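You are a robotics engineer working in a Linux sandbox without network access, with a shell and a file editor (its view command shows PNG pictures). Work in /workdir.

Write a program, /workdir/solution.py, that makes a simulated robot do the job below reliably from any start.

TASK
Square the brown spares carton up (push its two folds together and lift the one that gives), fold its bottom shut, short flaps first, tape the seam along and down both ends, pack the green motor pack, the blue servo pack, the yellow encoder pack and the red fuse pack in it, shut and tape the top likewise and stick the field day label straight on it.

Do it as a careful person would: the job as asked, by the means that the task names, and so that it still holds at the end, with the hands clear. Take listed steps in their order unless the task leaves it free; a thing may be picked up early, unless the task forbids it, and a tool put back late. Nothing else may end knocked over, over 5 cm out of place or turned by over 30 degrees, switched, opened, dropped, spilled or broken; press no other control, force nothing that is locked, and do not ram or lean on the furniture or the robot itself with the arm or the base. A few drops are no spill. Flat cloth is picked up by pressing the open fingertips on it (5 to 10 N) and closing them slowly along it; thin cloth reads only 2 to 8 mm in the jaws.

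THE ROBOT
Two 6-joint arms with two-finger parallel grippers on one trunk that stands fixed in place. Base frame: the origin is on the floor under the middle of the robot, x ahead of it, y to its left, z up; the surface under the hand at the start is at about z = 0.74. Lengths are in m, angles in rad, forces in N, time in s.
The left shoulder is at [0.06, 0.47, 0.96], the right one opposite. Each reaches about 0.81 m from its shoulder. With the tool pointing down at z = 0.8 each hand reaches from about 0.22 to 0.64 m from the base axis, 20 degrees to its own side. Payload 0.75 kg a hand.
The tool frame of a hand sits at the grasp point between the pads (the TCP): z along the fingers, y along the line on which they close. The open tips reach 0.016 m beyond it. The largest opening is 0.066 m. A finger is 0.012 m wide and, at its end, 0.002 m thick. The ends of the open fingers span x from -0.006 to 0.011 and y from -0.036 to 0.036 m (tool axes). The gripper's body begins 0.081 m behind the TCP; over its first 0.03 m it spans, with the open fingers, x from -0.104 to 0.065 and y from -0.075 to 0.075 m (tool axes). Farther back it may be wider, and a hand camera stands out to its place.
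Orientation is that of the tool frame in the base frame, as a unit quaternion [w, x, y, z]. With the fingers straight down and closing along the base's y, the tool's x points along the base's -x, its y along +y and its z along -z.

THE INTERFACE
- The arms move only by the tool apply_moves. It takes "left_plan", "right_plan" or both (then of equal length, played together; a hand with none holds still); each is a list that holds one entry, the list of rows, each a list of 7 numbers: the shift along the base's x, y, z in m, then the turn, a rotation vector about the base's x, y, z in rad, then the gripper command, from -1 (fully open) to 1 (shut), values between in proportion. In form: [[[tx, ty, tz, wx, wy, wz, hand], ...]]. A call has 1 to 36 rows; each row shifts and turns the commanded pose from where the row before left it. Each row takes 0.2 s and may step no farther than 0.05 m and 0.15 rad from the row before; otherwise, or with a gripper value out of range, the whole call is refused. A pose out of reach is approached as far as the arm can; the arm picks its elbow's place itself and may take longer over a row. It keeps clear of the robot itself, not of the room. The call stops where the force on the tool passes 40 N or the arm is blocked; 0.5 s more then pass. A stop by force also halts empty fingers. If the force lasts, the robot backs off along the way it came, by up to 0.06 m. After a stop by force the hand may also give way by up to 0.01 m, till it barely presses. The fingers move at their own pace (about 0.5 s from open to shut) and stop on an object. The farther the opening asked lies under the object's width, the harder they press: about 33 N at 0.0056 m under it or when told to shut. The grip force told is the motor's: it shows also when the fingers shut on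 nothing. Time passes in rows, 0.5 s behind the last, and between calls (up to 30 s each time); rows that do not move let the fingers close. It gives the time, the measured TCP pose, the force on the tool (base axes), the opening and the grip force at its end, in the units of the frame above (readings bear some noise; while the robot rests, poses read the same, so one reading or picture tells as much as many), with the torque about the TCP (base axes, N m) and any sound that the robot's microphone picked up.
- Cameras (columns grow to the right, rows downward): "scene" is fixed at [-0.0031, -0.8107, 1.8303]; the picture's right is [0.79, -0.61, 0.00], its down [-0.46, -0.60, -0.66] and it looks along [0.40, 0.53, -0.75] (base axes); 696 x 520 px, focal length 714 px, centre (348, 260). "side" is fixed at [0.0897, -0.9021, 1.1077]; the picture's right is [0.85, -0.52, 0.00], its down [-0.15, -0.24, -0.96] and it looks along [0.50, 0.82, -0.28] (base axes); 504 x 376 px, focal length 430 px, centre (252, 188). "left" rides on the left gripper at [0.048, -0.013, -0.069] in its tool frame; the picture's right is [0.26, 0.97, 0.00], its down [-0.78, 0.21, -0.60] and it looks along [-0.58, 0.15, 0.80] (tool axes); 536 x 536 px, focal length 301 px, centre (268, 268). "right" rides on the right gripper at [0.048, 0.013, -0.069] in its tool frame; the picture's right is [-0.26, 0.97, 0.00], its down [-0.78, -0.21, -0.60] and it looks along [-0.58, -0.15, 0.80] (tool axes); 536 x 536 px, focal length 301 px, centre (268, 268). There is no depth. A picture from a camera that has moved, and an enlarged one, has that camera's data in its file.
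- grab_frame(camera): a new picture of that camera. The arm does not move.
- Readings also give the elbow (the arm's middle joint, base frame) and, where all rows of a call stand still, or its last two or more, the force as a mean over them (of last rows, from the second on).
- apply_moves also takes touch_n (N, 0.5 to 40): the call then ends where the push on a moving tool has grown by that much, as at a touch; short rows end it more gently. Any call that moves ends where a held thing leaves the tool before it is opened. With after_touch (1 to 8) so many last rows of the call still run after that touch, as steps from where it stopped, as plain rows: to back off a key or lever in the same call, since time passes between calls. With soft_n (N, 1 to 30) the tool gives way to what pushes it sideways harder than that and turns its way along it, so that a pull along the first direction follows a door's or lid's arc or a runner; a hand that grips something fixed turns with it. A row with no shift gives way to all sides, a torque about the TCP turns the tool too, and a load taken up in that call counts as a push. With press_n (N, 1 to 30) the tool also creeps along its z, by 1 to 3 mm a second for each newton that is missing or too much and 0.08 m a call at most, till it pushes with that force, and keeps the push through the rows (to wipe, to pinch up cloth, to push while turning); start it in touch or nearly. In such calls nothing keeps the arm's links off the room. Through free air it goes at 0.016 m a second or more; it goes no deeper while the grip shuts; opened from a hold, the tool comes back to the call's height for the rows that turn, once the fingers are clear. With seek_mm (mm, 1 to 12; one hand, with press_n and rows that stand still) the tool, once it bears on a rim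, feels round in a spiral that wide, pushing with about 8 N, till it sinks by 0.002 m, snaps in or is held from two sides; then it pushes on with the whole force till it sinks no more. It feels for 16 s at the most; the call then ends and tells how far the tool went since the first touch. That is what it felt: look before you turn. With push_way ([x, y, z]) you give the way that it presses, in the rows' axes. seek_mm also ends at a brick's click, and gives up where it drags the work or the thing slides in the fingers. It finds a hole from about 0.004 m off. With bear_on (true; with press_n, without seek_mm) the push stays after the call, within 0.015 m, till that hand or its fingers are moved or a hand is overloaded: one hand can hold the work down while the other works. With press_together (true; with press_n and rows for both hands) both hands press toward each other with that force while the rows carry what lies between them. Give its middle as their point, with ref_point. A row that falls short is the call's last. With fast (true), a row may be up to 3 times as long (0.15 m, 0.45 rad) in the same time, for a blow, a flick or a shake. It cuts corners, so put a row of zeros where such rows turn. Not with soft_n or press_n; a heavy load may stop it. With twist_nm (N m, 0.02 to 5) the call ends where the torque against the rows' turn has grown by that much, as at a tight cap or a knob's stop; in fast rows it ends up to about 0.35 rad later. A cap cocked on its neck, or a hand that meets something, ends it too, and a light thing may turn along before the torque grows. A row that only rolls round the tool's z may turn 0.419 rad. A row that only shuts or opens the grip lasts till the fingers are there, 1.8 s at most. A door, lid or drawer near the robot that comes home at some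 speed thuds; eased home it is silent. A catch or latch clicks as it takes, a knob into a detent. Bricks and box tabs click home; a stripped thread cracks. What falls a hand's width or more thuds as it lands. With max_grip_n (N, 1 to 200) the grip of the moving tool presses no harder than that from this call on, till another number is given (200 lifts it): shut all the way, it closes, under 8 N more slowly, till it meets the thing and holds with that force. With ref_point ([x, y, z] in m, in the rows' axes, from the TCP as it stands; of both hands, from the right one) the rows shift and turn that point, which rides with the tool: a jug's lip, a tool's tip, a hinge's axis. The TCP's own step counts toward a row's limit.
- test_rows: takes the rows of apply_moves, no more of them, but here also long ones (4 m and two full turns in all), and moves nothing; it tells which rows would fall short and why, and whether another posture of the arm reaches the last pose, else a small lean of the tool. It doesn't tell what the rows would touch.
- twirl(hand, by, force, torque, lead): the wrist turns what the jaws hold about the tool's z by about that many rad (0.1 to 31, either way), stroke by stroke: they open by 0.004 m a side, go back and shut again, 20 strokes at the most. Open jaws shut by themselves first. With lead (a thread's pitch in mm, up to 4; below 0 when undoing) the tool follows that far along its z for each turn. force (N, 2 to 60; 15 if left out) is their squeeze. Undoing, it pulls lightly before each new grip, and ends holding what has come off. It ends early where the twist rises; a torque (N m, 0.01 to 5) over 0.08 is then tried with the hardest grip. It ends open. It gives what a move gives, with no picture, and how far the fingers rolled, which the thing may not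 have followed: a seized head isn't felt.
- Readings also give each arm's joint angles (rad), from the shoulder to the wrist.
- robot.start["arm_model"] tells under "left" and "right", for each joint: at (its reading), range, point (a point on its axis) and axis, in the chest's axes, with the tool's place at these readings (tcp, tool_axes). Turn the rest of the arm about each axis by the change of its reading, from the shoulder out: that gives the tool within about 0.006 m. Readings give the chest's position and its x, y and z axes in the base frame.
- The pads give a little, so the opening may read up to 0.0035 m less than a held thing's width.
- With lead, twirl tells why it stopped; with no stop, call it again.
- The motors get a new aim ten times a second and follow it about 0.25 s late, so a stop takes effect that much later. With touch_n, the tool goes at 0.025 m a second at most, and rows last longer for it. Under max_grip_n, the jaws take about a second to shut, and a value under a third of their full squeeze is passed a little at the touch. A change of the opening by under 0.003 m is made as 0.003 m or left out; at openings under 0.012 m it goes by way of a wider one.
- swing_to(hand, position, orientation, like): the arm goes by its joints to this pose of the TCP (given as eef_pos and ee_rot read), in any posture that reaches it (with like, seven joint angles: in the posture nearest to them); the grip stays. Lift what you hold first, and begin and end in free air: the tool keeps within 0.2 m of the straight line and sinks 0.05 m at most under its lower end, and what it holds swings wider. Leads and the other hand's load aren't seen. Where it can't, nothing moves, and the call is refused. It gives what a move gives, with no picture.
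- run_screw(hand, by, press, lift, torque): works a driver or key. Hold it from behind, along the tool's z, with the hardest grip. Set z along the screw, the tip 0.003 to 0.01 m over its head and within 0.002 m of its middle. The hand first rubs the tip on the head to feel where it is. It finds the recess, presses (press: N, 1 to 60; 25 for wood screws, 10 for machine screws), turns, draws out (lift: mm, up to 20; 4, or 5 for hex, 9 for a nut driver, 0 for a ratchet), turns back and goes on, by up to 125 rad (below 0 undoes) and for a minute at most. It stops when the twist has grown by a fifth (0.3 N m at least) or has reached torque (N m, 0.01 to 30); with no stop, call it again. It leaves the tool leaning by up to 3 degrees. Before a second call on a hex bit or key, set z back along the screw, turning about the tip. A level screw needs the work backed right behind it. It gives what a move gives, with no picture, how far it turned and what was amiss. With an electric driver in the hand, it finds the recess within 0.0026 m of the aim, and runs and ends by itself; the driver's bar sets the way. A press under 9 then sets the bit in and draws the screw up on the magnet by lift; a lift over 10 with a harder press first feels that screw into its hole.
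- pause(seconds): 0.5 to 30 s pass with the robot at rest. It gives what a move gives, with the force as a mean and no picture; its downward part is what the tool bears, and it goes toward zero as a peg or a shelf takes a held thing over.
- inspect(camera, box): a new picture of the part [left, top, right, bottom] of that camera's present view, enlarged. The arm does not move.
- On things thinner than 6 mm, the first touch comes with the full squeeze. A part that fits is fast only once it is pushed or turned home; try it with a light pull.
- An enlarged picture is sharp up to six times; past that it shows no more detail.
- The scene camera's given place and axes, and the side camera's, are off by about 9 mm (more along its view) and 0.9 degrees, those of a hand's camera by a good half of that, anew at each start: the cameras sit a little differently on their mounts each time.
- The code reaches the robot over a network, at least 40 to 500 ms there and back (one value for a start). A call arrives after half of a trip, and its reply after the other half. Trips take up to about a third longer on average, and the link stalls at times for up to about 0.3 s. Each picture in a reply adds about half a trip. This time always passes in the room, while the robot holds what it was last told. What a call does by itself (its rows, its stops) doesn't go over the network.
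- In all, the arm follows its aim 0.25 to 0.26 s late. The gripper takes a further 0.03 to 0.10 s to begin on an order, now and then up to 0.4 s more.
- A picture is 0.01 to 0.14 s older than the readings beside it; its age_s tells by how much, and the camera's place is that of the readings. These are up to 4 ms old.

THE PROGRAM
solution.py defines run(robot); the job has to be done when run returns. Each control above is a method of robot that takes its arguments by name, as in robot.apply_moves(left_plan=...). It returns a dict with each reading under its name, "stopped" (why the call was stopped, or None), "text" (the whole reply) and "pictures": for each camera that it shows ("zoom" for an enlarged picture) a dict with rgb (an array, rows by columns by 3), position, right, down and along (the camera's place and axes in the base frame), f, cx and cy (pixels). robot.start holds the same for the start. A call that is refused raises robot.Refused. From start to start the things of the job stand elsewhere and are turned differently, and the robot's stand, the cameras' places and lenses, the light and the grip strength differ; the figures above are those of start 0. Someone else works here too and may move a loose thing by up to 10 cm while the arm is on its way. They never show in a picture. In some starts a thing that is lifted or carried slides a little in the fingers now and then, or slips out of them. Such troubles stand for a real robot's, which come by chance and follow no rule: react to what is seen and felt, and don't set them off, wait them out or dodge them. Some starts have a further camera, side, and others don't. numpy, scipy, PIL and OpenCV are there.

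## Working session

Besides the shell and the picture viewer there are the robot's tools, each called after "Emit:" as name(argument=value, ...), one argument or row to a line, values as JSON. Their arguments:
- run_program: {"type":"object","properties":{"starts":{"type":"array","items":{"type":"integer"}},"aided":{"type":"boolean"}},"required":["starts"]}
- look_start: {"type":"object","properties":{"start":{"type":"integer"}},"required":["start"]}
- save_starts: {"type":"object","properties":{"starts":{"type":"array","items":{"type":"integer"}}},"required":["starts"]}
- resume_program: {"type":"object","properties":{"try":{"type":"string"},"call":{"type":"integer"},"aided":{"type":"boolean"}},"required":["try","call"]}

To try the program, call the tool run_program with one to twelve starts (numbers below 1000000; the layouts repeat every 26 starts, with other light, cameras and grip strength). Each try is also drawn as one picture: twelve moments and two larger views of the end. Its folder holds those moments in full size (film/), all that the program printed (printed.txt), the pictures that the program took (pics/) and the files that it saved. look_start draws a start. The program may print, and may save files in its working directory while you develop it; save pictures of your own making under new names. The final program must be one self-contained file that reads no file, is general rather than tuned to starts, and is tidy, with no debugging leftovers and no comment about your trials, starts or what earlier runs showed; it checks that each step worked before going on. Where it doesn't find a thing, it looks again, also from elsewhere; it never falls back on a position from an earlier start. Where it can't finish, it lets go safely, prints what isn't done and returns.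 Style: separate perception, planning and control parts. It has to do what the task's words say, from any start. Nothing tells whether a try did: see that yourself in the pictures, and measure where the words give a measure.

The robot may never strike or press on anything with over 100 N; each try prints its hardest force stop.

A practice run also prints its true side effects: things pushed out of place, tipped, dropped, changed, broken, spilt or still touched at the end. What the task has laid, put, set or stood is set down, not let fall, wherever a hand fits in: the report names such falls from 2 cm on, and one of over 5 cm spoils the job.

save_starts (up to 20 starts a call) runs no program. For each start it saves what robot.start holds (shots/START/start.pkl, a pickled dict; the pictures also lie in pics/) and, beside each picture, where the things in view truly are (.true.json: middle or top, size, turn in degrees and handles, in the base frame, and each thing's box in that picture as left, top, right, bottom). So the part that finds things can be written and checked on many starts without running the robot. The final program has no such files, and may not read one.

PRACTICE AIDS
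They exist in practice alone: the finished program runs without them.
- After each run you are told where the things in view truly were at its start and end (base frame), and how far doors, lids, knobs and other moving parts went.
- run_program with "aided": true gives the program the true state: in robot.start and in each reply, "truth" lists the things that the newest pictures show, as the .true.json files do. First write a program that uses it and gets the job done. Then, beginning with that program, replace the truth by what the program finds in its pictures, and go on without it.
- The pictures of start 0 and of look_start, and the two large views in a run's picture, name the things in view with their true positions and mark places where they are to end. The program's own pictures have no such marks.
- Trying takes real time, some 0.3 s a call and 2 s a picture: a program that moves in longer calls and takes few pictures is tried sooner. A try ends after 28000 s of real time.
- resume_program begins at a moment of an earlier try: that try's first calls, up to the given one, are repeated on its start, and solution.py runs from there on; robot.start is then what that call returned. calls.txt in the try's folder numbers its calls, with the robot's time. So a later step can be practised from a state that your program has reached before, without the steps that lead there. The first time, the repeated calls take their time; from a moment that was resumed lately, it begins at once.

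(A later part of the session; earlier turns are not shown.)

```bash
cd /workdir; cat src/f_plan.py
```

```text
# ======================================================================
# Planning: room, reach and places. A margin of 1 is ample; under 0 a move can't be made.
# ======================================================================

SAFE_LEVEL = TABLE + 0.32
STAND = Block.spanning(Pose(), (-0.3, 0.17), (-0.7, 0.7), (0, 0.85))
GIVE = 0.004  # m by which a hand aims beyond its place for each newton that it exerts

# Balls (x, y, z, radius) that cover a shut finger and the rest of a hand, in the tool frame.
FINGER_BALLS = np.array([(0.002, 0.001, 0.012, 0.004), (0, 0.005, -0.005, 0.008), (0, 0.01, -0.028, 0.015),
                         (0, 0.014, -0.055, 0.022)])
HAND_BALLS = np.array([(0, -0.055, -0.095, 0.022), (0, 0, -0.095, 0.03), (0, 0.055, -0.095, 0.022), (0, 0, -0.14, 0.04),
                       (0, 0, -0.2, 0.04), (0.05, 0, -0.08, 0.026), (-0.08, 0, -0.125, 0.03)])


def outline(*things):
    """Tiny balls all over things."""
    points = np.concatenate([block.surface() for thing in things for block in thing.blocks()])
    return np.column_stack([points, np.full(len(points), 0.001)])


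def swept(balls, poses):
    return np.concatenate([np.column_stack([pose(balls[:, :3]), balls[:, 3]]) for pose in poses])


def apart(balls, others):
    distances = np.linalg.norm(balls[:, None, :3] - others[None, :, :3], axis=2)
    return float((distances - balls[:, 3:] - others[:, 3]).min())


def distance_from(block, balls):
    """How far a block is from the nearest of the balls."""
    return float((block.distance(balls[:, :3]) - balls[:, 3]).min())


def choose(options, margins, purpose):
    """Of (cost, option) pairs, the option whose least margin is best for its cost."""
    best, choice = -math.inf, None
    for cost, option in sorted(options, key=lambda pair: pair[0]):
        least = 1.0
        if least - cost <= best:
            break
        for margin in margins(option):
            least = min(least, margin)
            if least <= max(0.0, best + cost):
                break
        else:
            best, choice = least - cost, option
    if choice is None:
        raise Trouble("there is no room or no reach to " + purpose)
    return choice


def places(xs, ys, yaws):
    """Frames on the table, on a grid given by (first, last, step) three times; the turn is in degrees."""
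    ranges = [np.arange(first, last + step / 2, step) for first, last, step in (xs, ys, yaws)]
    return [flat_pose(x, y, TABLE, rad(yaw)) for x, y, yaw in itertools.product(*ranges)]


def effort(a, b):
    """The cost of moving a thing between two frames."""
    return norm((b.p - a.p)[:2]) + 0.2 * abs(wrap(b.yaw - a.yaw))


Move = collections.namedtuple("Move", "paths gap")  # each hand's waypoints, and the jaws' gap


class Grasp(collections.namedtuple("Grasp", "side block grip gap")):
    """A hand's move onto a pack; the grip is its pose in the frame of the pack's block."""

    @property
    def paths(self):
        return {self.side: descent(self.block.pose * self.grip)}


class GunGrasp(collections.namedtuple("GunGrasp", "frame grip")):
    """The right hand's move onto the lying gun, whose frame this is."""

    side, gap = "right", 0.052

    @property
    def paths(self):
        return {"right": fetching(self.frame * self.grip)}


class Labelling(collections.namedtuple("Labelling", "side label flip skew place tilt")):
    """A hand's move onto the label, with its grip, the label's place on the carton and the other hand's lean there."""

    gap = 0.03

    @property
    def paths(self):
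        return {self.side: peeling(self.label, self.flip, self.skew)}


class World:
    """What is known to stand where."""

    def __init__(self, edge, things, clutter_points):
        self.edge, self.things, self.clutter = edge, things, cKDTree(clutter_points)
        self.lifted = None  # the name of a thing that a hand has taken from its place

    def but(self, name, thing):
        """The world as it would be with a thing elsewhere."""
        other = copy.copy(self)
        other.things = {**self.things, name: thing}
        return other

    def clearance(self, balls, without=()):
        points = balls[:, :3]
        distance = self.clutter.query(points, distance_upper_bound=0.12)[0] - 0.004
        blocks = [block for name, thing in self.things.items() if name not in (*without, self.lifted)
                  for block in thing.blocks()]
        for block in blocks + [STAND]:
            distance = np.minimum(distance, block.distance(points))
        return float((distance - balls[:, 3]).min())

    def room(self, balls, without=()):
        over_table = 1.0 if "table" in without else (balls[:, 2] - balls[:, 3] - TABLE).min() / 0.005
        return min(over_table, (self.clearance(balls, without) - 0.003) / 0.022)


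class Planner:
    def __init__(self, models, world):
        self.models, self.world = models, world

    def with_carton(self, carton):
        return Planner(self.models, self.world.but("carton", carton))

    def balls(self, side, poses, gap, held=None):
        """Balls that cover a hand, what it holds (balls in the tool frame) and its forearm, at all these poses."""
        model, finger = self.models[side], FINGER_BALLS + (0, gap / 2, 0, 0)
        hand = np.concatenate([finger, finger * (1, -1, 1, 1), HAND_BALLS] + ([] if held is None else [held]))
        wrists = np.array([pose.p - model.hand * pose.R[:, 2] for pose in poses])
        elbows = model.elbows(wrists)
        forearm = np.concatenate([wrists + k * (elbows - wrists) for k in (0.2, 0.4, 0.6, 0.8, 1.0)])
        return np.concatenate([swept(hand, poses), np.column_stack([forearm, np.full(len(forearm), 0.035)])])

    def margins(self, move, without=(), held=None):
        for side, path in move.paths.items():
            yield self.models[side].rate(path)[0]
        for side, path in move.paths.items():
            yield self.world.room(self.balls(side, along(path), move.gap, held), without)
            aims = [pose.shifted(GIVE * pose.load[:3]) for pose in path]
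            yield distance_from(STAND, self.balls(side, aims, move.gap)) / 0.025

    def route(self, side, here, goal, gap, held, others):
        """Joint angles to pass through on a clear way to a goal; others are the balls of the other arm."""
        model = self.models[side]

        def retreats(q):
            """Postures higher up and nearer the shoulder, each as a list of one stop; and the empty list."""
            pose = model.chain(q)[0]
            rise, inward = max(SAFE_LEVEL - pose.p[2], 0), unit((model.shoulder - pose.p) * (1, 1, 0))
            tracks = [model.follow(along([pose, pose.shifted(up * Z + back * inward)]), q)
                      for up, back in ((rise / 2, 0.02), (rise, 0.04), (rise + 0.08, 0.08), (rise, 0.18))]
            return [[]] + [[tuple(track[-1])] for track in tracks
                           if track is not None and model.room(track) > 0.05 and (track[:, 4] * q[4]).min() > 0]

        @functools.cache
        def clearance(a, b):
            track = np.concatenate([np.linspace(c, d, 2 + int(np.abs(d - c).max() / 0.08))
                                    for c, d in itertools.pairwise(model.stops(a, b))])
            balls = self.balls(side, [model.chain(q)[0] for q in track], gap, held)
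            return min(self.world.clearance(balls), apart(balls, others) - 0.01, (balls[:, 2] - balls[:, 3]).min() - TABLE)

        here, goal, home = tuple(here), tuple(goal), tuple(model.solve(self.home(side))[0])
        ends = min(clearance(here, here), clearance(goal, goal))
        floor, ample = min(0.0, ends - 0.006), min(0.03, ends - 0.002)
        ways = [[here] + up + aside + over + [goal] for up in retreats(here) for aside in ([], [home]) for over in retreats(goal)]
        way = choose([(0.02 * len(way) + 0.02 * np.abs(np.diff(way, axis=0)).max(1).sum(), way) for way in ways],
                     lambda way: ((clearance(*leg) - floor) / (ample - floor) for leg in zip(way, way[1:])),
                     "move the %s hand" % side)
        return np.array(way[1:])

    def home(self, side):
        return Pose((0.33, SIGN[side] * 0.36, SAFE_LEVEL), lean(vec(-1, SIGN[side] * 0.4, 0), 10))

    def watch(self, side, target, distance, toward, slant):
        """A move to where a hand's camera sees a target well, from about this bearing, distance and slant."""
        options = [(0.01 * abs(steeper) + 0.004 * abs(aside) + 2 * more,
                    Move({side: [watching(target, heading(toward + rad(aside)), distance + more, slant - steeper)]}, MAX_GAP))
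                   for steeper in (20, 10, 0, -10, -20) for aside in (-30, 0, 30) for more in (0, 0.06, 0.15)]

        def margins(move):
            yield from self.margins(move)
            yield (self.world.clearance(self.balls(side, move.paths[side], MAX_GAP)) - 0.02) / 0.03

        return choose(options, margins, "look with the %s hand" % side)

    # ---- the flat carton

    def drag(self, start, goal):
        """The move that takes the flat carton to a goal: by the right hand alone where it needn't turn."""
        def paths(side, spots):
            shoulder = self.models[side].shoulder
            for spot in (vec(x, y, 0) for x, y in spots):
                ends = [start.middle(spot), goal.middle(spot)]
                reach = max(norm((end - shoulder)[:2]) for end in ends)
                if reach < 0.66 and min(end[0] for end in ends) > self.world.edge + 0.02:
                    path = dragging(start, goal, spot, shoulder, float(np.interp(reach, (0.57, 0.63), (5, 16))))
                    yield spot, functools.cache(lambda path=path: min(
                        self.margins(Move({side: path}, 0.03), ("carton", *PACKS)))), path

        if abs(wrap(goal.frame.yaw - start.frame.yaw)) < rad(4):
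            options = [(norm(spot), ([margin], {"right": path}))
                       for spot, margin, path in paths("right", itertools.product((-0.06, 0, 0.06), repeat=2))]
        else:
            spots = list(itertools.product((-0.165, -0.11, 0, 0.11, 0.165), (-0.105, 0, 0.105)))
            options = [(3 * (0.4 - norm(a - b)), ([left_margin, right_margin], {"left": left, "right": right}))
                       for (a, left_margin, left), (b, right_margin, right)
                       in itertools.product(paths("left", spots), paths("right", spots))
                       if norm(a - b) > 0.24 and min(l.p[1] - r.p[1] for l, r in zip(left, right)) > 0.1]
        return Move(choose(options, lambda option: (margin() for margin in option[0]), "drag the carton")[1], 0.03)

    def sliding_room(self, start, goal):
        balls = swept(outline(Sleeve.flat(0, 0, 0)) - (0, 0, TABLE, 0), along([start.middle, goal.middle], 0.02, 0.1))
        return self.world.room(balls, ("carton", "table", *PACKS))

    def squaring_margins(self, frame):
        yield (frame.p[0] - self.world.edge - 0.075) / 0.03
        yield from self.margins(Move(squaring(frame), 0), ("carton", "table", *PACKS))
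        leaning = [Sleeve(frame * Pose(-0.01 * X), rad(angle)) for angle in (90, 112, 135)]
        yield self.world.room(outline(Sleeve(frame), *leaning), ("carton", "table", *PACKS))

    def squaring_place(self, flat):
        options = [(1.5 * effort(flat.middle, place), Sleeve.flat(*place.p[:2], place.yaw))
                   for place in places((0.34, 0.5, 0.02), (-0.32, -0.14, 0.02), (-100, -60, 5))]
        straight = [(cost - 0.1, Sleeve.flat(*option.middle.p[:2], flat.frame.yaw)) for cost, option in options
                    if abs(wrap(option.frame.yaw - flat.frame.yaw)) < rad(2.5)]
        return choose([(-0.3, flat)] + straight + options, lambda option: self.squaring_margins(option.frame),
                      "square the carton")

    def way(self, flat, goal):
        """The places through which the flat carton is dragged to a goal, turning it a part of the way at a time."""
        if goal is flat:
            return [flat]
        angle = wrap(goal.frame.yaw - flat.frame.yaw)
        turns = math.ceil((abs(angle) - rad(4)) / rad(35))
        spots = [tuple(place.p[:2]) for place in places((0.32, 0.5, 0.02), (-0.32, -0.12, 0.02), (0, 0, 1))]
        first, last = (0, *flat.middle.p[:2]), (turns, *goal.middle.p[:2])

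        @functools.cache
        def at(stop):
            lying = Sleeve.flat(*stop[1:], flat.frame.yaw + angle * stop[0] / max(turns, 1))
            return lying, min(1.0, (stop[1] - self.world.edge - 0.07) / 0.03, self.sliding_room(lying, lying))

        queue, reached = [(0.0, [first])], set()
        while queue:
            cost, stops = heapq.heappop(queue)
            stop = stops[-1]
            if stop in reached:
                continue
            if len(stops) > 1:
                (before, had), (lying, has) = at(stops[-2]), at(stop)
                if self.sliding_room(before, lying) < min(had, has, 0.3) - 0.1 or not self.can(self.drag, before, lying):
                    continue
            if stop == last:
                return [at(stop)[0] for stop in stops]
            reached.add(stop)
            onward = [(stop[0] + 1, *spot) for spot in spots + [last[1:]] if math.dist(spot, stop[1:]) < 0.07]
            for step in [last] if stop[0] == turns else onward + [(0, *spot) for spot in spots if stop == first]:
                if step == last or at(step)[1] > 0.1:
                    heapq.heappush(queue, (cost + 0.25 - 0.1 * at(step)[1] + math.dist(step[1:], stop[1:]), stops + [step]))
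        raise Trouble("there is no room to turn the flat carton")

    @staticmethod
    def can(plan, *arguments):
        try:
            plan(*arguments)
        except Trouble:
            return False
        return True

    # ---- the carton between both hands

    def carry(self, start, goal, rolls, without=()):
        """Both hands' move between two axes of the carton, with one of these rolls; and its margin."""
        def margins(paths):
            return self.margins(Move(paths, 0.045), ("carton", *without))

        def best(roll):
            styles = list(itertools.product((0, 20, -20, 40, -40), (13, 17)) if roll else itertools.product([0], (17, 35, 56)))
            paths = {side: choose([(0.005 * abs(aside), carrying(side, start, goal, first + aside, roll, tilt))
                                   for first in (0, 180) for aside, tilt in styles],
                                  lambda path: margins({side: path}), "carry the carton") for side in SIDES}
            return Move(paths, 0.045), min(margins(paths))

        return choose([(0.0, best(roll)) for roll in rolls if self.can(best, roll)], lambda option: option[1:],
                      "carry the carton")

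    def on_flaps(self, bending, carton):
        """Both hands' move on two flaps."""
        return Move({side: choose([(0.03 * abs(more), bending(carton, side, more)) for more in (0, 2, 4, -7, -14)],
                                  lambda path: [2 * self.models[side].rate(path)[0]], "fold a flap") for side in SIDES},
                    0.02 if bending is folding_short else 0)

    def work_moves(self, carton):
        """All that the hands do at the standing carton: the moves, each with what is held in it."""
        yield Move({"left": holding_flaps(carton) + holding_aside(carton)}, MAX_GAP), None
        for grip in (gun_grip(), sagged(gun_grip(), 1.3)):
            yield Move({"right": taping(carton, grip)}, 0.02), swept(outline(Gun(Pose())), [grip.inv()])
        yield self.on_flaps(folding_short, carton), None
        yield self.on_flaps(folding_long, carton.folded(0, 0, *[0 if carton.inverted else -60] * 2)), None
        if not carton.inverted:
            yield self.on_flaps(spreading, carton), None
            for name, size in PACKS.items():
                yield Move({"right": descent(stowed(carton, name, PACKS)[0] * pack_grip(size), 0.2)}, MAX_GAP), None

    def work_margins(self, frame):
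        cartons = [Carton(frame, inverted, (0, 0, 0, 0)) for inverted in (True, False)]
        yield (cartons[1].pieces()[0][:, 0].min() - self.world.edge + 0.04) / 0.04
        yield self.world.room(outline(cartons[1].folded(0, 0, -108, -108)), ("carton", "table", *PACKS))
        try:
            for move, held in itertools.chain(*map(self.work_moves, cartons)):
                yield from self.margins(move, ("carton", "gun", *PACKS), held)
            yield self.carry(*map(clamp_axis, cartons), (180, -180), PACKS)[1] + 0.1
        except Trouble:
            yield -1.0

    def work_place(self):
        usual = flat_pose(0.42, -0.18, TABLE, rad(30))
        return choose([(effort(usual, place), place) for place in places((0.34, 0.48, 0.01), (-0.24, -0.12, 0.02),
                                                                        (10, 40, 5))],
                      self.work_margins, "work on the carton")

    def traffic(self, way, work):
        """Low balls that cover what the carton and the hands sweep through in the whole job."""
        lying = way[-1]
        upright = Carton(work, False, np.radians((0, 0, -108, -108)))
        moves = [(self.drag(a, b), None) for a, b in zip(way, way[1:])] + [(Move(squaring(lying.frame), 0), None)]
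        moves += [*self.work_moves(Carton(work, True, (0, 0, 0, 0))), *self.work_moves(upright.folded(0, 0, 0, 0))]
        for axis in [clamp_axis(upright)] + [clamp_axis(Sleeve(lying.frame * Pose(x * X), rad(90))) for x in (0, -0.04)]:
            moves.append((Move({side: [fork(side, axis, roll, 0.03) for roll in (0, 180)] for side in SIDES}, 0.045), None))
        balls = np.concatenate(
            [self.balls(side, along(path), move.gap, held) for move, held in moves for side, path in move.paths.items()]
            + [swept(outline(Sleeve.flat(0, 0, 0)) - (0, 0, TABLE, 0), along([flat.middle for flat in way], 0.02, 0.1)),
               outline(upright, *(Sleeve(lying.frame * Pose(x * X), rad(135)) for x in (0, -0.04)))])
        return balls[balls[:, 2] - balls[:, 3] < TABLE + 0.07]

    # ---- the packs

    @staticmethod
    def grasps(side, block, stowing=False):
        """A hand's ways to take a pack, with their costs; one that it is to put into the carton it has to hold straight."""
        leans = itertools.product((8, 0, 16), [(0, 0)]) if stowing else itertools.product(
            (8, 0, 16, 24, 32, 40), ((0, 0), (9, 0), (-9, 0), (17, 0), (-17, 0), (0, 14), (0, -14)))
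        for (tilt, (sideways, askew)), spun, play in itertools.product(leans, map(block.spun, range(4)), (0.026, 0.018, 0.011)):
            width = spun.size[1] + 0.006 * bool(askew)
            if width < (min(block.size[:2]) + 0.001 if stowing else 0.056):
                gripped = Block(spun.pose * flat_pose(0, 0, 0, rad(askew)), spun.size)
                yield (0.012 * abs(tilt - 8) + 0.03 * abs(sideways) + 0.02 * abs(askew)
                       + 20 * (0.026 - play + width - min(block.size[:2])),
                       Grasp(side, gripped, pack_grip(spun.size, tilt, sideways), min(width + play, MAX_GAP)))

    def grasp(self, name, side, block, stowing=False):
        return choose(self.grasps(side, block, stowing), lambda grasp: self.margins(grasp, (name,)), "take the %s pack" % name)

    def first_to_move(self, names):
        """Which of these packs is best moved first, and by which hand. The right one has to hand it over."""
        options = [(cost + 0.25 * (side == "right") - 0.1 * grasp.block.pose.p[1], (name, grasp)) for name in names
                   for side in SIDES for cost, grasp in self.grasps(side, self.world.things[name])]
        name, grasp = choose(options, lambda option: self.margins(option[1], option[:1]), "take a pack out of the way")
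        return name, grasp.side

    def spot(self, name, grasp, suits, costs):
        """Where a grasped pack is best put down: a free place that suits."""
        shoulder = self.models[grasp.side].shoulder

        def margins(block):
            yield (block.corners()[:, 0].min() - self.world.edge) / 0.02
            yield (self.world.clearance(outline(block), (name,)) - 0.01) / 0.035
            yield from suits(block)
            yield from self.margins(grasp._replace(block=block), (name,))

        return choose([(costs(place.p) + 0.002 * abs(aside),
                        standing_on(TABLE, grasp.block.size, *place.p[:2], bearing(shoulder - place.p) + rad(aside)))
                       for place in places((0.28, 0.58, 0.02), (-0.12, 0.46, 0.02), (0, 0, 1))
                       for aside in (0, 45, -45, 90, -90)], margins, "put the %s pack down" % name)

    def handing_over(self, name, grasp):
        """Where a grasped pack is put down for the other hand to take it."""
        taker = OTHER[grasp.side]

        def suits(block):
            yield (0.64 - norm((block.pose.p - self.models[taker].shoulder)[:2])) / 0.04
            yield max(min(self.margins(Grasp(taker, spun, pack_grip(spun.size), MAX_GAP), (name,)))
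                      for spun in map(block.spun, range(4)) if spun.size[1] <= spun.size[0])

        return self.spot(name, grasp, suits, lambda point: norm(point[:2] - (0.36, 0.02)))

    def in_the_way(self, name, traffic, work):
        """Whether a pack lies in the traffic, or will be out of reach once the carton stands at its work place."""
        block, later = self.world.things[name], self.with_carton(Carton(work, False, np.radians((0, 0, -60, -60))))
        return distance_from(block, traffic) < 0.01 or not (self.can(later.grasp, name, "left", block)
                                                            or self.can(later.grasp, name, "right", block, True))

    def parking(self, name, grasp, traffic):
        """Where the left hand puts a grasped pack to have it out of the traffic."""
        return self.spot(name, grasp, lambda spot: [(distance_from(spot, traffic) - 0.018) / 0.02],
                         lambda point: 1.5 * norm((point - grasp.block.pose.p)[:2]))

    # ---- the gun

    def gun_grasp(self):
        """A grasp of the gun with which the carton can be taped. The jaws set right a gun that lies a little askew."""
        frame, carton = self.world.things["gun"].frame, self.world.things["carton"]

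        def margins(grasp):
            yield from self.margins(grasp, ("gun",))
            for times in (0, 1.3):
                yield self.models["right"].rate(taping(carton, sagged(grasp.grip, times)))[0]

        return choose([(0.01 * (31 - tilt) + 0.025 * abs(askew),
                        GunGrasp(frame.turned(turn(Z, rad(askew)), frame(gun_grip().p)), gun_grip(tilt)))
                       for tilt in (31, 27, 23, 19) for askew in (0, 7, -7, 14, -14)], margins, "take the tape gun")

    def gun_return(self, frame, grip):
        """The move that lays the gun down where it was, or nearly so."""
        return choose([(0.03 * abs(askew), GunGrasp(frame.turned(turn(Z, rad(askew))), grip)) for askew in (0, 8, -8, 16, -16)],
                      lambda move: self.margins(move, ("gun", "table")), "lay the tape gun down")

    # ---- the label

    def labelling(self):
        """The best way to take the label and stick it on, and its margin."""
        carton, label = self.world.things["carton"], self.world.things["feeder"].frame

        def margins(way):
            dabs = dabbing(way.place, 0.031, way.tilt) + dabbing(way.place, -0.033, way.tilt)
            yield from self.margins(way, ("feeder",))
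            yield from self.margins(Move({way.side: laying(way.place, way.flip, way.skew)}, 0.01), ("carton",))
            yield from self.margins(Move({OTHER[way.side]: dabs}, 0.03), ("carton",))

        places = {side: carton.frame * flat_pose(-0.032, 0, carton.top, -SIGN[side] * math.pi / 2) for side in SIDES}
        way = choose([(0.02 * abs(skew) + 0.005 * (tilt - 25), Labelling(side, label, flip, skew, places[side], tilt))
                      for side in SIDES for flip in (1, -1) for skew in (0, 15, -15, 30, -30) for tilt in (25, 40, 55)],
                     margins, "take the label and stick it on")
        return way, min(margins(way)) - 0.02 * abs(way.skew)

    def labelling_place(self):
        """Where the shut carton has to stand for the label to be taken and stuck on."""
        carton = self.world.things["carton"]

        def margins(moved):
            if moved is not carton:
                yield (moved.pieces()[0][:, 0].min() - self.world.edge + 0.01) / 0.03
                frames = along([carton.frame, moved.frame])
                yield self.world.room(outline(*map(carton.moved, frames)), ("carton", "table")) + 0.2
            planner = self.with_carton(moved)
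            yield planner.labelling()[1] if self.can(planner.labelling) else -1.0
            if moved is not carton:
                move = clamp_axis(carton), clamp_axis(moved), (0,)
                yield self.carry(*move)[1] if self.can(self.carry, *move) else -1.0

        return choose([(-0.5, carton)] + [(effort(carton.frame, place), carton.moved(place)) for place in
                                          places((0.33, 0.45, 0.03), (-0.34, 0.18, 0.04), (-15, 45, 15))],
                      margins, "take the label and stick it on")
```

```bash
cd /workdir; cat src/g_rig.py src/h_hands.py
```

```text
# ======================================================================
# Control: moving the arms
# ======================================================================

ROW_TIME = 0.2


class Arm:
    """One arm: turns true tool poses into commands that make up for its offsets, sag and friction."""

    def __init__(self, side, start):
        self.side = side
        self.model = ArmModel(start["arm_model"][side], np.array(start["chest position"], float))
        self.offsets = np.zeros(6)  # true joint angles less the readings
        self.jaws = -1.0
        self.weight, self.balance = 0.0, np.zeros(3)  # of what it holds, in the tool frame
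        self.update(start)
        self.hold()

    def update(self, reply):
        w, x, y, z = reply[self.side + "_ee_rot"]
        self.reported = Pose(reply[self.side + "_eef_pos"], Rotation.from_quat([x, y, z, w]).as_matrix())
        self.read = np.array(reply[self.side + "_joint angles"], float)[self.model.used]
        self.force = np.array(reply[self.side + "_ft_force"], float)
        self.gap = float(reply[self.side + "_finger_gap"])

    def correct(self, offsets):
        self.offsets = offsets
        self.model.limits = self.model.ranges + np.column_stack([np.maximum(offsets, 0), np.minimum(offsets, 0)])

    @property
    def q(self):
        return self.read + self.offsets

    @property
    def pose(self):
        return self.model.chain(self.q)[0]

    def hold(self):
        """Take over the robot's own state after a stop: it aims at where it stands."""
        self.aim, self.sent, self.wanted = self.pose, self.reported, self.read
        self.lead, self.trim = np.zeros(6), np.zeros(6)

    def track(self, poses):
        track = self.model.follow(poses, self.q)
        if track is None or self.model.room(track) < 0:
            raise Trouble("a move of the %s arm is out of reach" % self.side)
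        return track

    def bearing_load(self, pose, q):
        """The joint angles to aim at for the hand to be at a pose, whose true joint angles are q."""
        return q - self.offsets + self.model.give(q, pose.pushing(Z * self.weight, pose(self.balance)).load)

    def row(self, pose, q):
        wanted = self.bearing_load(pose, q) + self.trim
        self.lead = np.clip(self.lead + 10 * (wanted - self.wanted), -JOINT_FRICTION, JOINT_FRICTION)
        command = self.model.chain(wanted + self.lead)[0]
        step = np.r_[command.p - self.sent.p, to_rotvec(command.R @ self.sent.R.T)]
        step[:3] *= min(1.0, 0.0495 / max(norm(step[:3]), 1e-9))
        step[3:] *= min(1.0, 0.149 / max(norm(step[3:]), 1e-9))
        self.sent = Pose(self.sent.p + step[:3], from_rotvec(step[3:]) @ self.sent.R)
        self.aim, self.wanted = pose, wanted
        return [float(v) for v in step] + [self.jaws]

    @property
    def aimed(self):
        return self.track([self.aim])[0]


class Rig:
    """Both arms. Goals are true tool poses, given as {side: pose or list of poses}."""

    def __init__(self, robot):
        self.robot = robot
        self.arms = {s: Arm(s, robot.start) for s in SIDES}
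        self.heard = []

    def __getitem__(self, side):
        return self.arms[side]

    def note(self, reply, sides):
        """Take in the reply to a call in which these hands took part."""
        self.heard += [line for line in reply["text"].splitlines() if line.startswith("heard")]
        for arm in self.arms.values():
            arm.update(reply)
        if reply["stopped"]:
            for side in sides:
                self[side].hold()
            raise Trouble(reply["stopped"])
        return reply

    def jump(self, side, q):
        """Let the robot go to these near joint angles by its own way; its aim is known from then on."""
        arm = self[side]
        aim = arm.model.chain(q)[0]
        wanted, like = arm.bearing_load(aim, q), np.zeros(7)
        like[arm.model.used] = wanted
        command = arm.model.chain(wanted)[0]
        x, y, z, w = Rotation.from_matrix(command.R).as_quat()
        self.note(self.robot.swing_to(hand=side, position=command.p.tolist(), orientation=[w, x, y, z], like=like.tolist()),
                  [side])
        arm.hold()
        arm.aim, arm.sent, arm.wanted = aim, command, wanted

    def take_over(self, side):
        self.jump(side, self[side].q)

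    def play(self, paths):
        """Send each hand's poses, one a row."""
        tracks = {s: list(zip(poses, self[s].track(poses))) for s, poses in paths.items()}
        for first in range(0, max(len(t) for t in tracks.values()), 36):
            plans = {s + "_plan": [[self[s].row(*step) for step in t[first:first + 36]]] for s, t in tracks.items()}
            if "out of reach" in self.note(self.robot.apply_moves(**plans), tracks)["text"]:
                for side in tracks:
                    self.take_over(side)
                raise Trouble("a move fell short")

    def go(self, paths, speed=0.15, spin=0.6):
        """Move through waypoints along straight lines; the hands reach their n-th waypoints together."""
        paths = {s: [self[s].aim] + (p if isinstance(p, list) else [p]) for s, p in paths.items()}
        legs = max(len(p) for p in paths.values()) - 1
        paths = {s: p + [p[-1]] * (legs + 1 - len(p)) for s, p in paths.items()}
        steps = {s: [] for s in paths}
        for i in range(legs):
            seconds = 0.0
            for s, p in paths.items():
                distance, angle = p[i].gap(p[i + 1])
                seconds = max(seconds, distance / speed, angle / spin, norm(p[i + 1].load - p[i].load) / 12)
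                if distance > 0.05:
                    self[s].trim = np.zeros(6)
            rows = max(1, math.ceil(seconds / ROW_TIME - 1e-6))
            for s, p in paths.items():
                steps[s] += [p[i].toward(p[i + 1], k / rows) for k in range(1, rows + 1)]
        self.play(steps)

    def set_jaws(self, side, gap):
        jaws = float(np.clip(1 - 2 * gap / MAX_GAP, -1, 1))
        if jaws != self[side].jaws:
            self[side].jaws = jaws
            self.play({side: [self[side].aim]})

    def settle(self, sides, tolerance=0.0015, tries=2):
        """In free air, bring the hands onto their aims by making up for what the joints still miss."""
        for _ in range(tries):
            late = [self[s] for s in sides if self[s].pose.gap(self[s].aim)[0] > tolerance]
            for arm in late:
                arm.trim = arm.trim + np.clip(arm.aimed - arm.q, -0.03, 0.03)
            if late:
                self.play({arm.side: [arm.aim] for arm in late})

    def swing(self, goals, speed=0.22, spin=0.7):
        """Go to joint angles. The robot's own planner takes a wrist through its straight posture."""
        starts, rows = {}, 0
        for side, goal in goals.items():
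            arm = self[side]
            arm.trim = np.zeros(6)
            stops = arm.model.stops(arm.aimed, goal)
            if len(stops) > 2:
                self.swing({side: stops[1]}, speed, spin)
                self.jump(side, stops[2])
            starts[side] = arm.aimed
            probe = [arm.model.chain(q)[0] for q in np.linspace(starts[side], goal, 13)]
            seconds = 12 * max(max(np.divide(a.gap(b), (speed, spin))) for a, b in zip(probe, probe[1:]))
            rows = max(rows, math.ceil(seconds / ROW_TIME - 0.01))
        if rows:
            self.play({s: [self[s].model.chain(q)[0] for q in np.linspace(starts[s], goals[s], rows + 1)[1:]] for s in goals})

    def pause(self, seconds):
        self.note(self.robot.pause(seconds=seconds), SIDES)


class Eyes:
    """Takes pictures and places them with the calibration."""

    def __init__(self, robot, rig):
        self.robot, self.rig = robot, rig
        self.calibration = Calibration({side: rig[side].model for side in SIDES})
        self.gains = {}

    def view(self, camera):
        return View(self.robot.grab_frame(camera=camera)["pictures"][camera], camera, self.rig.arms.get(camera))

    def read(self, view, hiding=None):
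        """The view as a sight, without what lies behind the hiding balls."""
        self.calibration.place(view)
        if hiding is not None:
            view.cover(hiding)
        return Sight(view, self.gains[view.camera])

    def calibrate(self, views):
        if self.calibration.fit(views) > 0.003:
            raise Trouble("the pictures don't agree well enough to calibrate the arms")
        for camera in Calibration.CAMERAS:
            self.gains[camera] = white_balance([view for view in views if view.camera == camera])
        for side in SIDES:
            self.rig[side].correct(self.calibration.offsets(side))
            self.rig.take_over(side)
        return [self.read(view) for view in views]


def part(move, first, last=None):
    """Some of a move's waypoints."""
    return {side: path[first:last] for side, path in move.paths.items()}


class Hands:
    """Takes the hands about the room on clear ways."""

    def __init__(self, rig, planner):
        self.rig, self.planner = rig, planner
        self.held = dict.fromkeys(SIDES)  # balls that cover what each hand holds, in its tool frame

    def balls(self, side):
        return self.planner.balls(side, [self.rig[side].aim], self.rig[side].gap, self.held[side])

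    def travel(self, side, path, gap=None, other_stays=False):
        """Bring a hand to the start of a path, in the posture that suits all of it. The other hand makes way."""
        arm, held = self.rig[side], self.held[side]
        margin, goal = arm.model.rate(path, arm.aimed)
        if margin < -0.2:
            raise Trouble("a move of the %s arm is out of reach" % side)
        widest = arm.gap if gap is None or held is not None else max(arm.gap, gap)

        def route():
            return self.planner.route(side, arm.aimed, goal, widest, held, self.balls(OTHER[side]))

        if np.abs(goal - arm.aimed).max() > 0.002:
            if not other_stays and (apart(self.planner.balls(side, along(path), widest, held), self.balls(OTHER[side])) < 0.05
                                    or not self.planner.can(route)):
                self.rest(OTHER[side])
            for q in route():
                self.rig.swing({side: q}, spin=0.7 if held is None else 0.4)
        if gap is not None and held is None:
            self.rig.set_jaws(side, gap)

    def begin(self, move):
        for k, (side, path) in enumerate(move.paths.items()):
            there = self.rig[side].aim.gap(path[0])[0] < 0.02
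            self.travel(side, path, move.gap, k > 0 or there and len(move.paths) > 1)

    def rest(self, side):
        self.travel(side, [self.planner.home(side)], other_stays=True)

    def hold(self, side, thing=None, grip=None, weight=0.0, balance=(0, 0, 0)):
        """Note what a hand holds from now on: a thing in its own frame, and the hand's pose in that frame."""
        arm = self.rig[side]
        self.held[side] = None if thing is None else swept(outline(thing), [grip.inv()])
        arm.weight, arm.balance = weight, np.zeros(3) if thing is None else grip.inv()(balance)

    def withdraw(self, side):
        """Draw a hand out of whatever it is doing: a little back, and up."""
        arm = self.rig[side]
        here = arm.pose
        inward = unit((arm.model.shoulder - here.p) * (1, 1, 0))
        rise = max(SAFE_LEVEL - 0.05 - here.p[2], 0)
        for height, back in ((rise, 0), (rise, 0.04), (rise / 2, 0.04), (0, 0)) if rise else ():
            drawn = here.shifted(-here.R[:, 2] * 0.025)
            path = [here, drawn, drawn.shifted(Z * height + inward * back)]
            if self.planner.can(arm.track, along(path)):
                self.rig.go({side: path}, speed=0.08)
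                break
        self.rig.take_over(side)


class Scout:
    """Keeps the planner's world up to date by looking at it."""

    def __init__(self, eyes, hands):
        self.eyes, self.hands, self.rig, self.planner = eyes, hands, hands.rig, hands.planner

    def sights(self, cameras):
        """Pictures from where the cameras are now."""
        return [self.eyes.read(self.eyes.view(camera), np.concatenate(
            [self.hands.balls(side) for side in SIDES if side != camera])) for camera in cameras]

    def look(self, target, sides, distance, around=0):
        """Pictures of a target by those of these hands that get to see it, from their shoulders' side or so far round."""
        sights = []
        for side in sides:
            view = side, target, distance, bearing(self.rig[side].model.shoulder - target) + rad(around), 35
            if self.hands.held[side] is None and self.planner.can(self.planner.watch, *view):
                self.hands.begin(self.planner.watch(*view))
                sights += self.sights([side])
        return sights

    def look_at_end(self, side):
        """A picture of the end of the carton that is toward a hand, and of its top."""
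        carton = self.planner.world.things["carton"]
        target = carton.frame((0, SIGN[side] * END, carton.top - 0.01))
        self.hands.begin(self.planner.watch(side, target, 0.24, bearing(target - carton.frame.p), 45))
        return self.sights([side])[0]

    def sweep(self):
        """Pictures of the whole table."""
        sights = []
        for side, y in (("left", 0.4), ("left", 0.2), ("left", 0), ("right", -0.1), ("right", -0.35), ("right", -0.6)):
            for x, around in ((0.36, 25), (0.54, -25)):
                sights += self.look(vec(x, y, TABLE), [side], 0.36, around)
        return sights + self.sights(["scene"])

    def survey(self):
        """Calibrate the arms and the cameras, and find everything."""
        rig, views = self.rig, []
        for side in SIDES:
            rig.take_over(side)
            rig.set_jaws(side, MAX_GAP)
        for k, poses in enumerate(zip(*(surveying(side, rig[side].model.shoulder) for side in SIDES))):
            rig.swing({side: rig[side].model.rate([pose], rig[side].aimed)[1] for side, pose in zip(SIDES, poses)})
            views += [self.eyes.view(camera) for camera in SIDES + ("scene",) * (k in (0, len(SURVEY) - 1))]
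        sights = self.eyes.calibrate(views)
        if self.chart(sights):
            missing = self.chart(sights + self.sweep())
            if missing:
                raise Trouble("not to be seen: " + ", ".join(TITLES[name] for name in missing))

    def chart(self, sights):
        """Make the world from these pictures; returns the names of the things that they don't show."""
        things = {name: thing for name in COLOURS if (thing := self.find(sights, name))}
        edge = table_edge(sights)
        known = [block for thing in things.values() for block in thing.blocks()]
        self.planner.world = World(edge, things, clutter(sights, edge, known))
        return [name for name in COLOURS if name not in things]

    @staticmethod
    def find(sights, name, guess=None):
        if name in PACKS:
            return find_pack(sights, name)
        if name != "carton":
            return find_gun(sights) if name == "gun" else find_feeder(sights)
        if guess is None:
            return find_flat_carton(sights)
        return find_sleeve(sights, guess) if isinstance(guess, Sleeve) else find_carton(sights, guess)

    def locate(self, name, sides=None, sights=()):
        """Find a thing anew: in the pictures given, then from near where it was, then all over the table."""
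        things, sights = self.planner.world.things, list(sights)
        target = middle(things[name])
        sides = sides or (SIDES if name == "carton" else ["left" if target[1] > -0.03 else "right"])
        distance = 0.4 if name == "carton" else 0.3
        looks = [functools.partial(self.look, target, sides, distance + more, around)
                 for more, around in ((0, 0), (0.06, 50), (0.06, -50))]
        for look in [list] * bool(sights) + looks + [self.sweep]:
            sights += look()
            if sights and (thing := self.find(sights, name, things[name])):
                things[name] = thing
                return thing
        raise Trouble("the %s is not to be seen" % TITLES[name])

    def stays(self, name, sides):
        """Whether a thing that these hands have come to is where it was taken to be. If not, it is found anew."""
        before = self.planner.world.things[name]
        sights = self.sights([side for side in sides if self.hands.held[side] is None])
        if name not in PACKS and shown_in_place(sights + self.sights(["scene"]), COLOURS[name], before):
            return True
        now = self.locate(name, sights=sights if name in PACKS else ())
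        return norm(middle(now) - middle(before)) < 0.015
```

```bash
cd /workdir; cat src/b_things.py src/y_dev.py exp/r.py
```

```text
# ======================================================================
# The things of the job
# ======================================================================

TABLE = 0.74


class Block:
    """A box with its middle at a pose."""

    SIGNS = np.array(list(itertools.product((-0.5, 0.5), repeat=3)))

    def __init__(self, pose, size):
        self.pose, self.size = pose, np.array(size, float)

    @classmethod
    def spanning(cls, frame, *ranges):
        return cls(frame * Pose(np.mean(ranges, 1)), np.ptp(ranges, 1))

    def corners(self):
        return self.pose(self.SIGNS * self.size)

    def blocks(self):
        return [self]

    def pieces(self):
        return [self.corners()]

    def surface(self):
        """Points all over its faces."""
        steps = np.stack(np.meshgrid(*(np.linspace(-0.5, 0.5, 2 + int(s / 0.035)) for s in self.size)), -1)
        return self.pose(steps[np.abs(steps).max(-1) == 0.5] * self.size)

    def spun(self, quarters):
        """The same box, with its frame turned about z."""
        return Block(self.pose * flat_pose(0, 0, 0, quarters * math.pi / 2), self.size[[quarters % 2, 1 - quarters % 2, 2]])

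    def distance(self, points):
        """How far points are outside the box; negative inside."""
        beyond = np.abs(self.pose.inv()(points)) - self.size / 2
        return np.linalg.norm(np.maximum(beyond, 0), axis=-1) + np.minimum(beyond.max(-1), 0)


def standing_on(level, size, x, y, yaw):
    return Block(flat_pose(x, y, level + size[2] / 2, yaw), size)


def drum(frame, x, y, radius, low, high):
    """Points round an upright cylinder."""
    return frame([vec(x, y, z) + radius * heading(k * math.pi / 12) for k in range(24) for z in (low, high)])


PACKS = {"green": (0.096, 0.042, 0.040), "blue": (0.062, 0.046, 0.034),
         "yellow": (0.054, 0.048, 0.038), "red": (0.066, 0.038, 0.024)}

# The carton: its walls between the creases, and its flaps. The short flaps hinge a little nearer the middle.
LONG, SHORT, TALL, FLAP, BOARD = 0.22, 0.15, 0.102, 0.075, 0.0035
INSET = 0.004
FLAT = 0.03  # the angle of the short walls as it comes
END, SIDE = LONG / 2 + BOARD, SHORT / 2 + BOARD  # from the standing carton's middle to its outer faces


class Sleeve:
    """The lying carton, with its short walls raised by an angle.

    Its frame is on the table under the long wall that lies on it: x runs to the fold that lifts, y to the top end.
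    """

    def __init__(self, frame, angle=FLAT):
        self.frame, self.angle = frame, angle
        self.rise = SHORT * vec(math.cos(angle), 0, math.sin(angle))
        self.middle = frame * Pose(X * self.rise[0] / 2)

    @classmethod
    def flat(cls, x, y, yaw):
        return cls(flat_pose(x, y, TABLE, yaw) * Pose(-X * SHORT / 2))

    def pieces(self):
        """The corners of its walls and of its flaps."""
        half = LONG / 2 + BOARD * math.sin(self.angle)
        return [self.frame([vec(x, y, z) + k * self.rise for x in (-length, length) for y in (-width, width)
                            for z in (0, 2 * BOARD + 0.001) for k in (0, 1)])
                for length, width in ((half, TALL / 2), (half - 0.003, TALL / 2 + FLAP - 0.001))]

    def blocks(self):
        across = (-TALL / 2 - FLAP, TALL / 2 + FLAP)
        return ([Block.spanning(self.frame * Pose(k * self.rise), (-END, END), across, (0, 2 * BOARD)) for k in (0, 1)]
                + [Block.spanning(self.frame * Pose((x, 0, BOARD), turn(Y, -self.angle)), (0, SHORT), across, (-BOARD, BOARD))
                   for x in (-LONG / 2, LONG / 2)])


class Carton:
    """The standing carton. Its frame is on the table under its middle: x across the seam, y along it.

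    The upper flaps' angles (0 upright, a quarter turn shut) are those at +y, -y, +x and -x.
    """

    def __init__(self, frame, inverted, flaps):
        self.frame, self.inverted, self.flaps = frame, inverted, np.array(flaps, float)
        self.hinge = TALL + (FLAP if inverted else BOARD / 2)
        self.top = self.hinge + BOARD / 2

    def moved(self, frame):
        return Carton(frame, self.inverted, self.flaps)

    def folded(self, *degrees):
        return Carton(self.frame, self.inverted, np.radians(degrees))

    def blocks(self):
        parts = [Block.spanning(self.frame, (-SIDE, SIDE), (-END, END), (0, self.hinge))]
        for k, angle in enumerate(self.flaps):
            reach, width, height = (END, SHORT, self.hinge - INSET) if k < 2 else (SIDE, LONG, self.hinge)
            hinge = (self.frame * flat_pose(0, 0, height, rad((90, -90, 0, 180)[k]))
                     * Pose((reach - BOARD / 2, 0, 0), turn(Y, -angle)))
            parts.append(Block.spanning(hinge, (-BOARD / 2, BOARD / 2), (-width / 2, width / 2), (0, FLAP)))
        return parts

    def pieces(self):
        return [block.corners() for block in self.blocks()]


# The tape gun in its own frame, as it lies: x from the handle to the roller, z up along the roll's axis.
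GUN_LEVEL = 0.029
GUN_WEIGHT, GUN_BALANCE = 4.5, vec(0.025, 0.005, 0)
GUN_HUB = vec(0.0345, 0.008, 0)
GUN_ROLLER, ROLLER_RADIUS = vec(0.1415, -0.0505, 0), 0.012


class Gun:
    def __init__(self, frame):
        self.frame = frame
        self.handle = Block.spanning(frame, (-0.153, -0.027), (-0.0265, -0.008), (-0.017, 0.017))

    def roll(self):
        return drum(self.frame, *GUN_HUB[:2], 0.054, -0.024, 0.024)

    def blocks(self):
        return [self.handle, Block.spanning(self.frame, (-0.03, 0.088), (-0.046, 0.062), (-0.029, 0.029)),
                Block.spanning(self.frame, (0.08, 0.154), (-0.063, -0.02), (-0.029, 0.029))]

    def pieces(self):
        """Its red parts."""
        return [drum(self.frame, *GUN_HUB[:2], 0.0365, 0.026, 0.027), self.handle.corners()]


# The label in its own frame: x runs from its free end to the end that sticks on the feeder.
LABEL = (0.093, 0.062, 0.0)
FEEDER_HEIGHT = 0.075


class Feeder:
    def __init__(self, frame):
        self.frame = frame  # that of the label which it offers

    def blocks(self):
        return [Block.spanning(self.frame, (-0.022, 0.096), (-0.045, 0.045), (-FEEDER_HEIGHT, 0)),
                Block.spanning(self.frame, (-LABEL[0] / 2, 0), (-LABEL[1] / 2, LABEL[1] / 2), (-0.035, 0))]

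    def pieces(self):
        return [Block(self.frame, LABEL).corners()]


# Each thing has blocks, which cover it, and convex pieces, which show in its colour.
COLOURS = {**{name: name for name in PACKS}, "carton": "brown", "gun": "red", "feeder": "white"}
TITLES = {**{name: name + " pack" for name in PACKS}, "carton": "carton", "gun": "tape gun", "feeder": "label"}


def middle(thing):
    return np.concatenate(thing.pieces()).mean(0)


# ---------------------------------------------------------------- development helpers
import pickle, json, os, glob, io, time, traceback
np.set_printoptions(precision=3, suppress=True, linewidth=170)
_G = globals()


class _P(pickle.Pickler):
    def persistent_id(self, o):
        if isinstance(o, type) and _G.get(o.__name__) is o and o.__module__ == Pose.__module__: return o.__name__
        if isinstance(o, Tap): return '@robot'


def dumps(o):
    b = io.BytesIO(); _P(b).dump(o); return b.getvalue()


def loads(b, robot=None):
    class U(pickle.Unpickler):
        def persistent_load(self, k): return robot if k == '@robot' else _G[k]
    return U(io.BytesIO(b)).load()


class Tap:
    """Wraps the robot; logs every call and keeps the newest truth."""
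    def __init__(self, robot):
        self._r = robot; self.start = robot.start; self.Refused = robot.Refused
        self.truth = {}; self.n = 0; self.k = 0; self.job = None; self.last = robot.start; self.log = open('log.txt', 'w')
        self._take(robot.start)
    def _take(self, r):
        self.fresh = set()
        for t in r.get('truth') or []:
            k = t['name'].replace('brown spares ', ''); self.truth[k] = t; self.fresh.add(k)
        if 'left_eef_pos' in r: self.last = r
    def say(self, *a):
        self.log.write('# ' + ' '.join(str(x) for x in a) + '\n'); self.log.flush()
    def __getattr__(self, name):
        f = getattr(self._r, name)
        def call(**k):
            try: r = f(**k)
            except self.Refused as e:
                self.say('REFUSED', name, e); raise
            self.n += 1; self._take(r)
            o = {a: b for a, b in k.items() if not a.endswith('_plan') and a not in ('position', 'orientation', 'like')}
            n = [(a[0], len(b[0])) for a, b in k.items() if a.endswith('_plan')]
            who = [f.name for f in traceback.extract_stack()[:-1] if f.name not in ('play', 'go', 'run', '<module>', 'call', 'wrapped')][-3:]
            s = '%d %s %s%s t=%s %s' % (self.n, name[:5], n or '', o or '', self.last.get('time_s'), '/'.join(who))
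            if r.get('stopped'): s += ' STOP=' + str(r['stopped'])
            if 'left_eef_pos' in r and name != 'grab_frame':
                for h in SIDES:
                    if self.job and (h + '_plan' in k or k.get('hand') == h or name == 'pause'):
                        a = self.job.rig[h]; q = np.array(r[h + '_joint angles'])[a.model.used] + a.offsets; m = a.model.chain(q)[0]
                        s += ' |%s p%s e%s f%s g%.0f' % (h[0], m.p, ((m.p - a.aim.p) * 1000).round().astype(int), np.round(r[h + '_ft_force']).astype(int), 1000 * r[h + '_finger_gap'])
                extra = [l for l in r['text'].split('\n') if not l.startswith(('time_s', 'left_', 'right_', 'chest', 'truth', 'left joints', 'right joints', 'stops so far')) and l.strip()]
                if extra: s += ' || ' + '; '.join(extra)[:400]
            self.log.write(s + '\n'); self.log.flush()
            return r
        return call


def snap(tap, name, cam='scene', centre=None, size=0.5):
    """Saves a picture, enlarged about a point if one is given."""
    if centre is None:
        p = tap.grab_frame(camera=cam)['pictures'][cam]
    else:
        c = tap.cams[cam]; d = np.array(centre) - c['position']; z = d @ c['along']
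        u, v = c['cx'] + c['f'] * (d @ c['right']) / z, c['cy'] + c['f'] * (d @ c['down']) / z
        W, H = 2 * c['cx'], 2 * c['cy']; w = min(W, c['f'] * size / z) / 2; h = w * H / W
        u = min(max(u, w), W - w); v = min(max(v, h), H - h)
        p = tap.inspect(camera=cam, box=[int(u - w), int(v - h), int(u + w), int(v + h)])['pictures']['zoom']
    im = np.ascontiguousarray(p['rgb'][..., ::-1]); im = (255 * (im / 255.) ** 0.75).astype(np.uint8)
    cv2.putText(im, name, (5, 20), 0, 0.7, (0, 255, 255), 2)
    cv2.imwrite('s_%03d_%s.png' % (tap.n, name), im)
    return p


fp = lambda F: '(%.3f %.3f %.1f)' % (*F.p[:2], math.degrees(F.yaw))


def describe(t):
    if isinstance(t, Sleeve): return 'sleeve%s %.0f' % (fp(t.frame), math.degrees(t.angle))
    if isinstance(t, Carton): return 'carton%s %s %s' % (fp(t.frame), 'inv' if t.inverted else 'up', np.degrees(t.flaps).round())
    if isinstance(t, Block): return 'block%s h%.3f' % (fp(t.pose), t.size[2])
    return 'None' if t is None else fp(t.frame)


def true_carton(tap):
    T = tap.truth; s = ''
    if 'carton inside' in tap.fresh: s += ' in %s y%s t%s' % (T['carton inside']['top'], T['carton inside']['yaw'], T['carton inside'].get('tilt'))
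    for k in sorted(T):
        if 'now' in T[k] and k in tap.fresh: s += ' %s=%d' % (''.join(w[0] for w in k.split()[1:3]), T[k]['now'])
    return s


def gunstate(job, tap, tag=''):
    """In-hand error of the gun from truth."""
    a = job.rig['right']; tap.grab_frame(camera='right'); t = tap.truth['red tape gun']; G = a.pose * job.in_hand[1].grip.inv()
    c, h = G.inv()(np.array(t['centre'])), G.inv()(np.array(t['handles'][0])); d = c - h
    tap.say(tag, 'gun c', (c * 1000).round(), 'pitch %.1f pry %.1f' % (math.degrees(math.atan2(d[2], d[0])), math.degrees(math.atan2(d[1], d[0]) - math.atan2(0.0173, 0.0937))), '' if 'red tape gun' in tap.fresh else 'stale')


def ends(job, tap):
    """Close pictures of both ends of the carton."""
    c = job.carton
    for side in SIDES:
        way = SIGN[side] * c.frame.R[:, 1]; target = c.frame((0, SIGN[side] * END, c.top - 0.02))
        opts = [(0.01 * abs(sl - 55) + 0.005 * abs(a), Move({side: [watching(target, turn(Z, rad(a)) @ way, 0.24, sl)]}, MAX_GAP)) for sl in (35, 45, 55, 65) for a in (0, 20, -20, 40, -40)]
        job.hands.begin(choose(opts, job.planner.margins, 'look')); snap(tap, 'end', side)


def after(job, name, extra):
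    """Runs extra() after each call of a Job method."""
    f = getattr(Job, name)
    def g(self, *a):
        r = f(self, *a); extra(); return r
    setattr(Job, name, g)


def dev_run(robot, until=None, hook=None, state=None):
    tap = Tap(robot); first = 0
    if state:
        fn, = glob.glob('/workdir/runs/%s_start*/state_*_%s.pkl' % tuple(state.split(':'))) if '_' not in state else glob.glob('/workdir/runs/%s/state_*_%s.pkl' % tuple(state.split(':')))
        first, job, tap.cams, tap.n, truth, last = loads(open(fn, 'rb').read(), tap); tap.truth = {**truth, **tap.truth}; tap.last = last
    else:
        tap.cams = {c: {k: v for k, v in p.items() if k != 'rgb'} for c, p in robot.start['pictures'].items()}; job = Job(tap)
    tap.job = job; _G['TAP'] = tap

    def logged(name):
        f = _G[name]
        def wrapped(sights, *a):
            t0 = time.process_time(); r = f(sights, *a)
            tap.say(name, a[0] if a and isinstance(a[0], str) else '', describe(r) if not isinstance(r, Pose) else (r.p, np.degrees(to_rotvec(r.R))), '%.1fs' % (time.process_time() - t0),
                    ('TRUE' + true_carton(tap)) if 'carton' in name or 'sleeve' in name else '')
            if len(sights) < 8: open('f_%03d_%s.pkl' % (tap.n, name), 'wb').write(dumps(([(s.view, job.eyes.gains[s.view.camera]) for s in sights], a, r)))
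            return r
        _G[name] = wrapped
    for name in [n for n in _G if n.startswith('find_')]: logged(name)
    init = Trouble.__init__
    def trouble(self, *a):
        Exception.__init__(self, *a)
        if 'choose' not in [f.name for f in traceback.extract_stack()[-2:]]: tap.say('TROUBLE', *a)
    Trouble.__init__ = trouble
    now = [first]
    def dump():
        last = {k: v for k, v in tap.last.items() if k in ('time_s',)}
        open('state_%02d_%d.pkl' % (now[0], tap.n), 'wb').write(dumps((now[0], job, tap.cams, tap.n, tap.truth, last)))
    approach = Job.approach
    def dumping(self, *a):
        if not glob.glob('state_*_%d.pkl' % tap.n): dump()
        return approach(self, *a)
    Job.approach = dumping
    if hook and hook(job, tap): return job
    for i, (words, step) in enumerate(job.steps()):
        if i < first: continue
        now[0] = i
        for f in glob.glob('state_*_%d.pkl' % tap.n): os.remove(f)
        dump()
        if i == until: print('until', tap.n, tap.last['time_s']); return job
        tap.say('STEP', i, words, tap.n)
        if not job.attempt(words, step): print('FAILED at', i, tap.n); return job
    print('done', tap.n, tap.last['time_s'])
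    return job
def hook(job,tap):
    after(job,'meet',lambda: tap.say('met',describe(job.carton),job.rig['right'].force))
    for n in ('bend','pack','label'): after(job,n,lambda: snap(tap,'c','scene',job.carton.frame((0,0,0.1)),0.5))
    f=Scout.look_at_end
    def g(self,side):
        s=f(self,side); cv2.imwrite('s_%03d_end.png'%tap.n,s.view.rgb[...,::-1]); return s
    Scout.look_at_end=g
    r=Job.recover; n=[0]
    def rec(self):
        snap(tap,'fail','scene'); n[0]+=1
        if n[0]>3: raise SystemExit
        r(self)
    Job.recover=rec
def run(robot):
    try: dev_run(robot, hook=hook, state='076_start8:398')
    except SystemExit: pass
```

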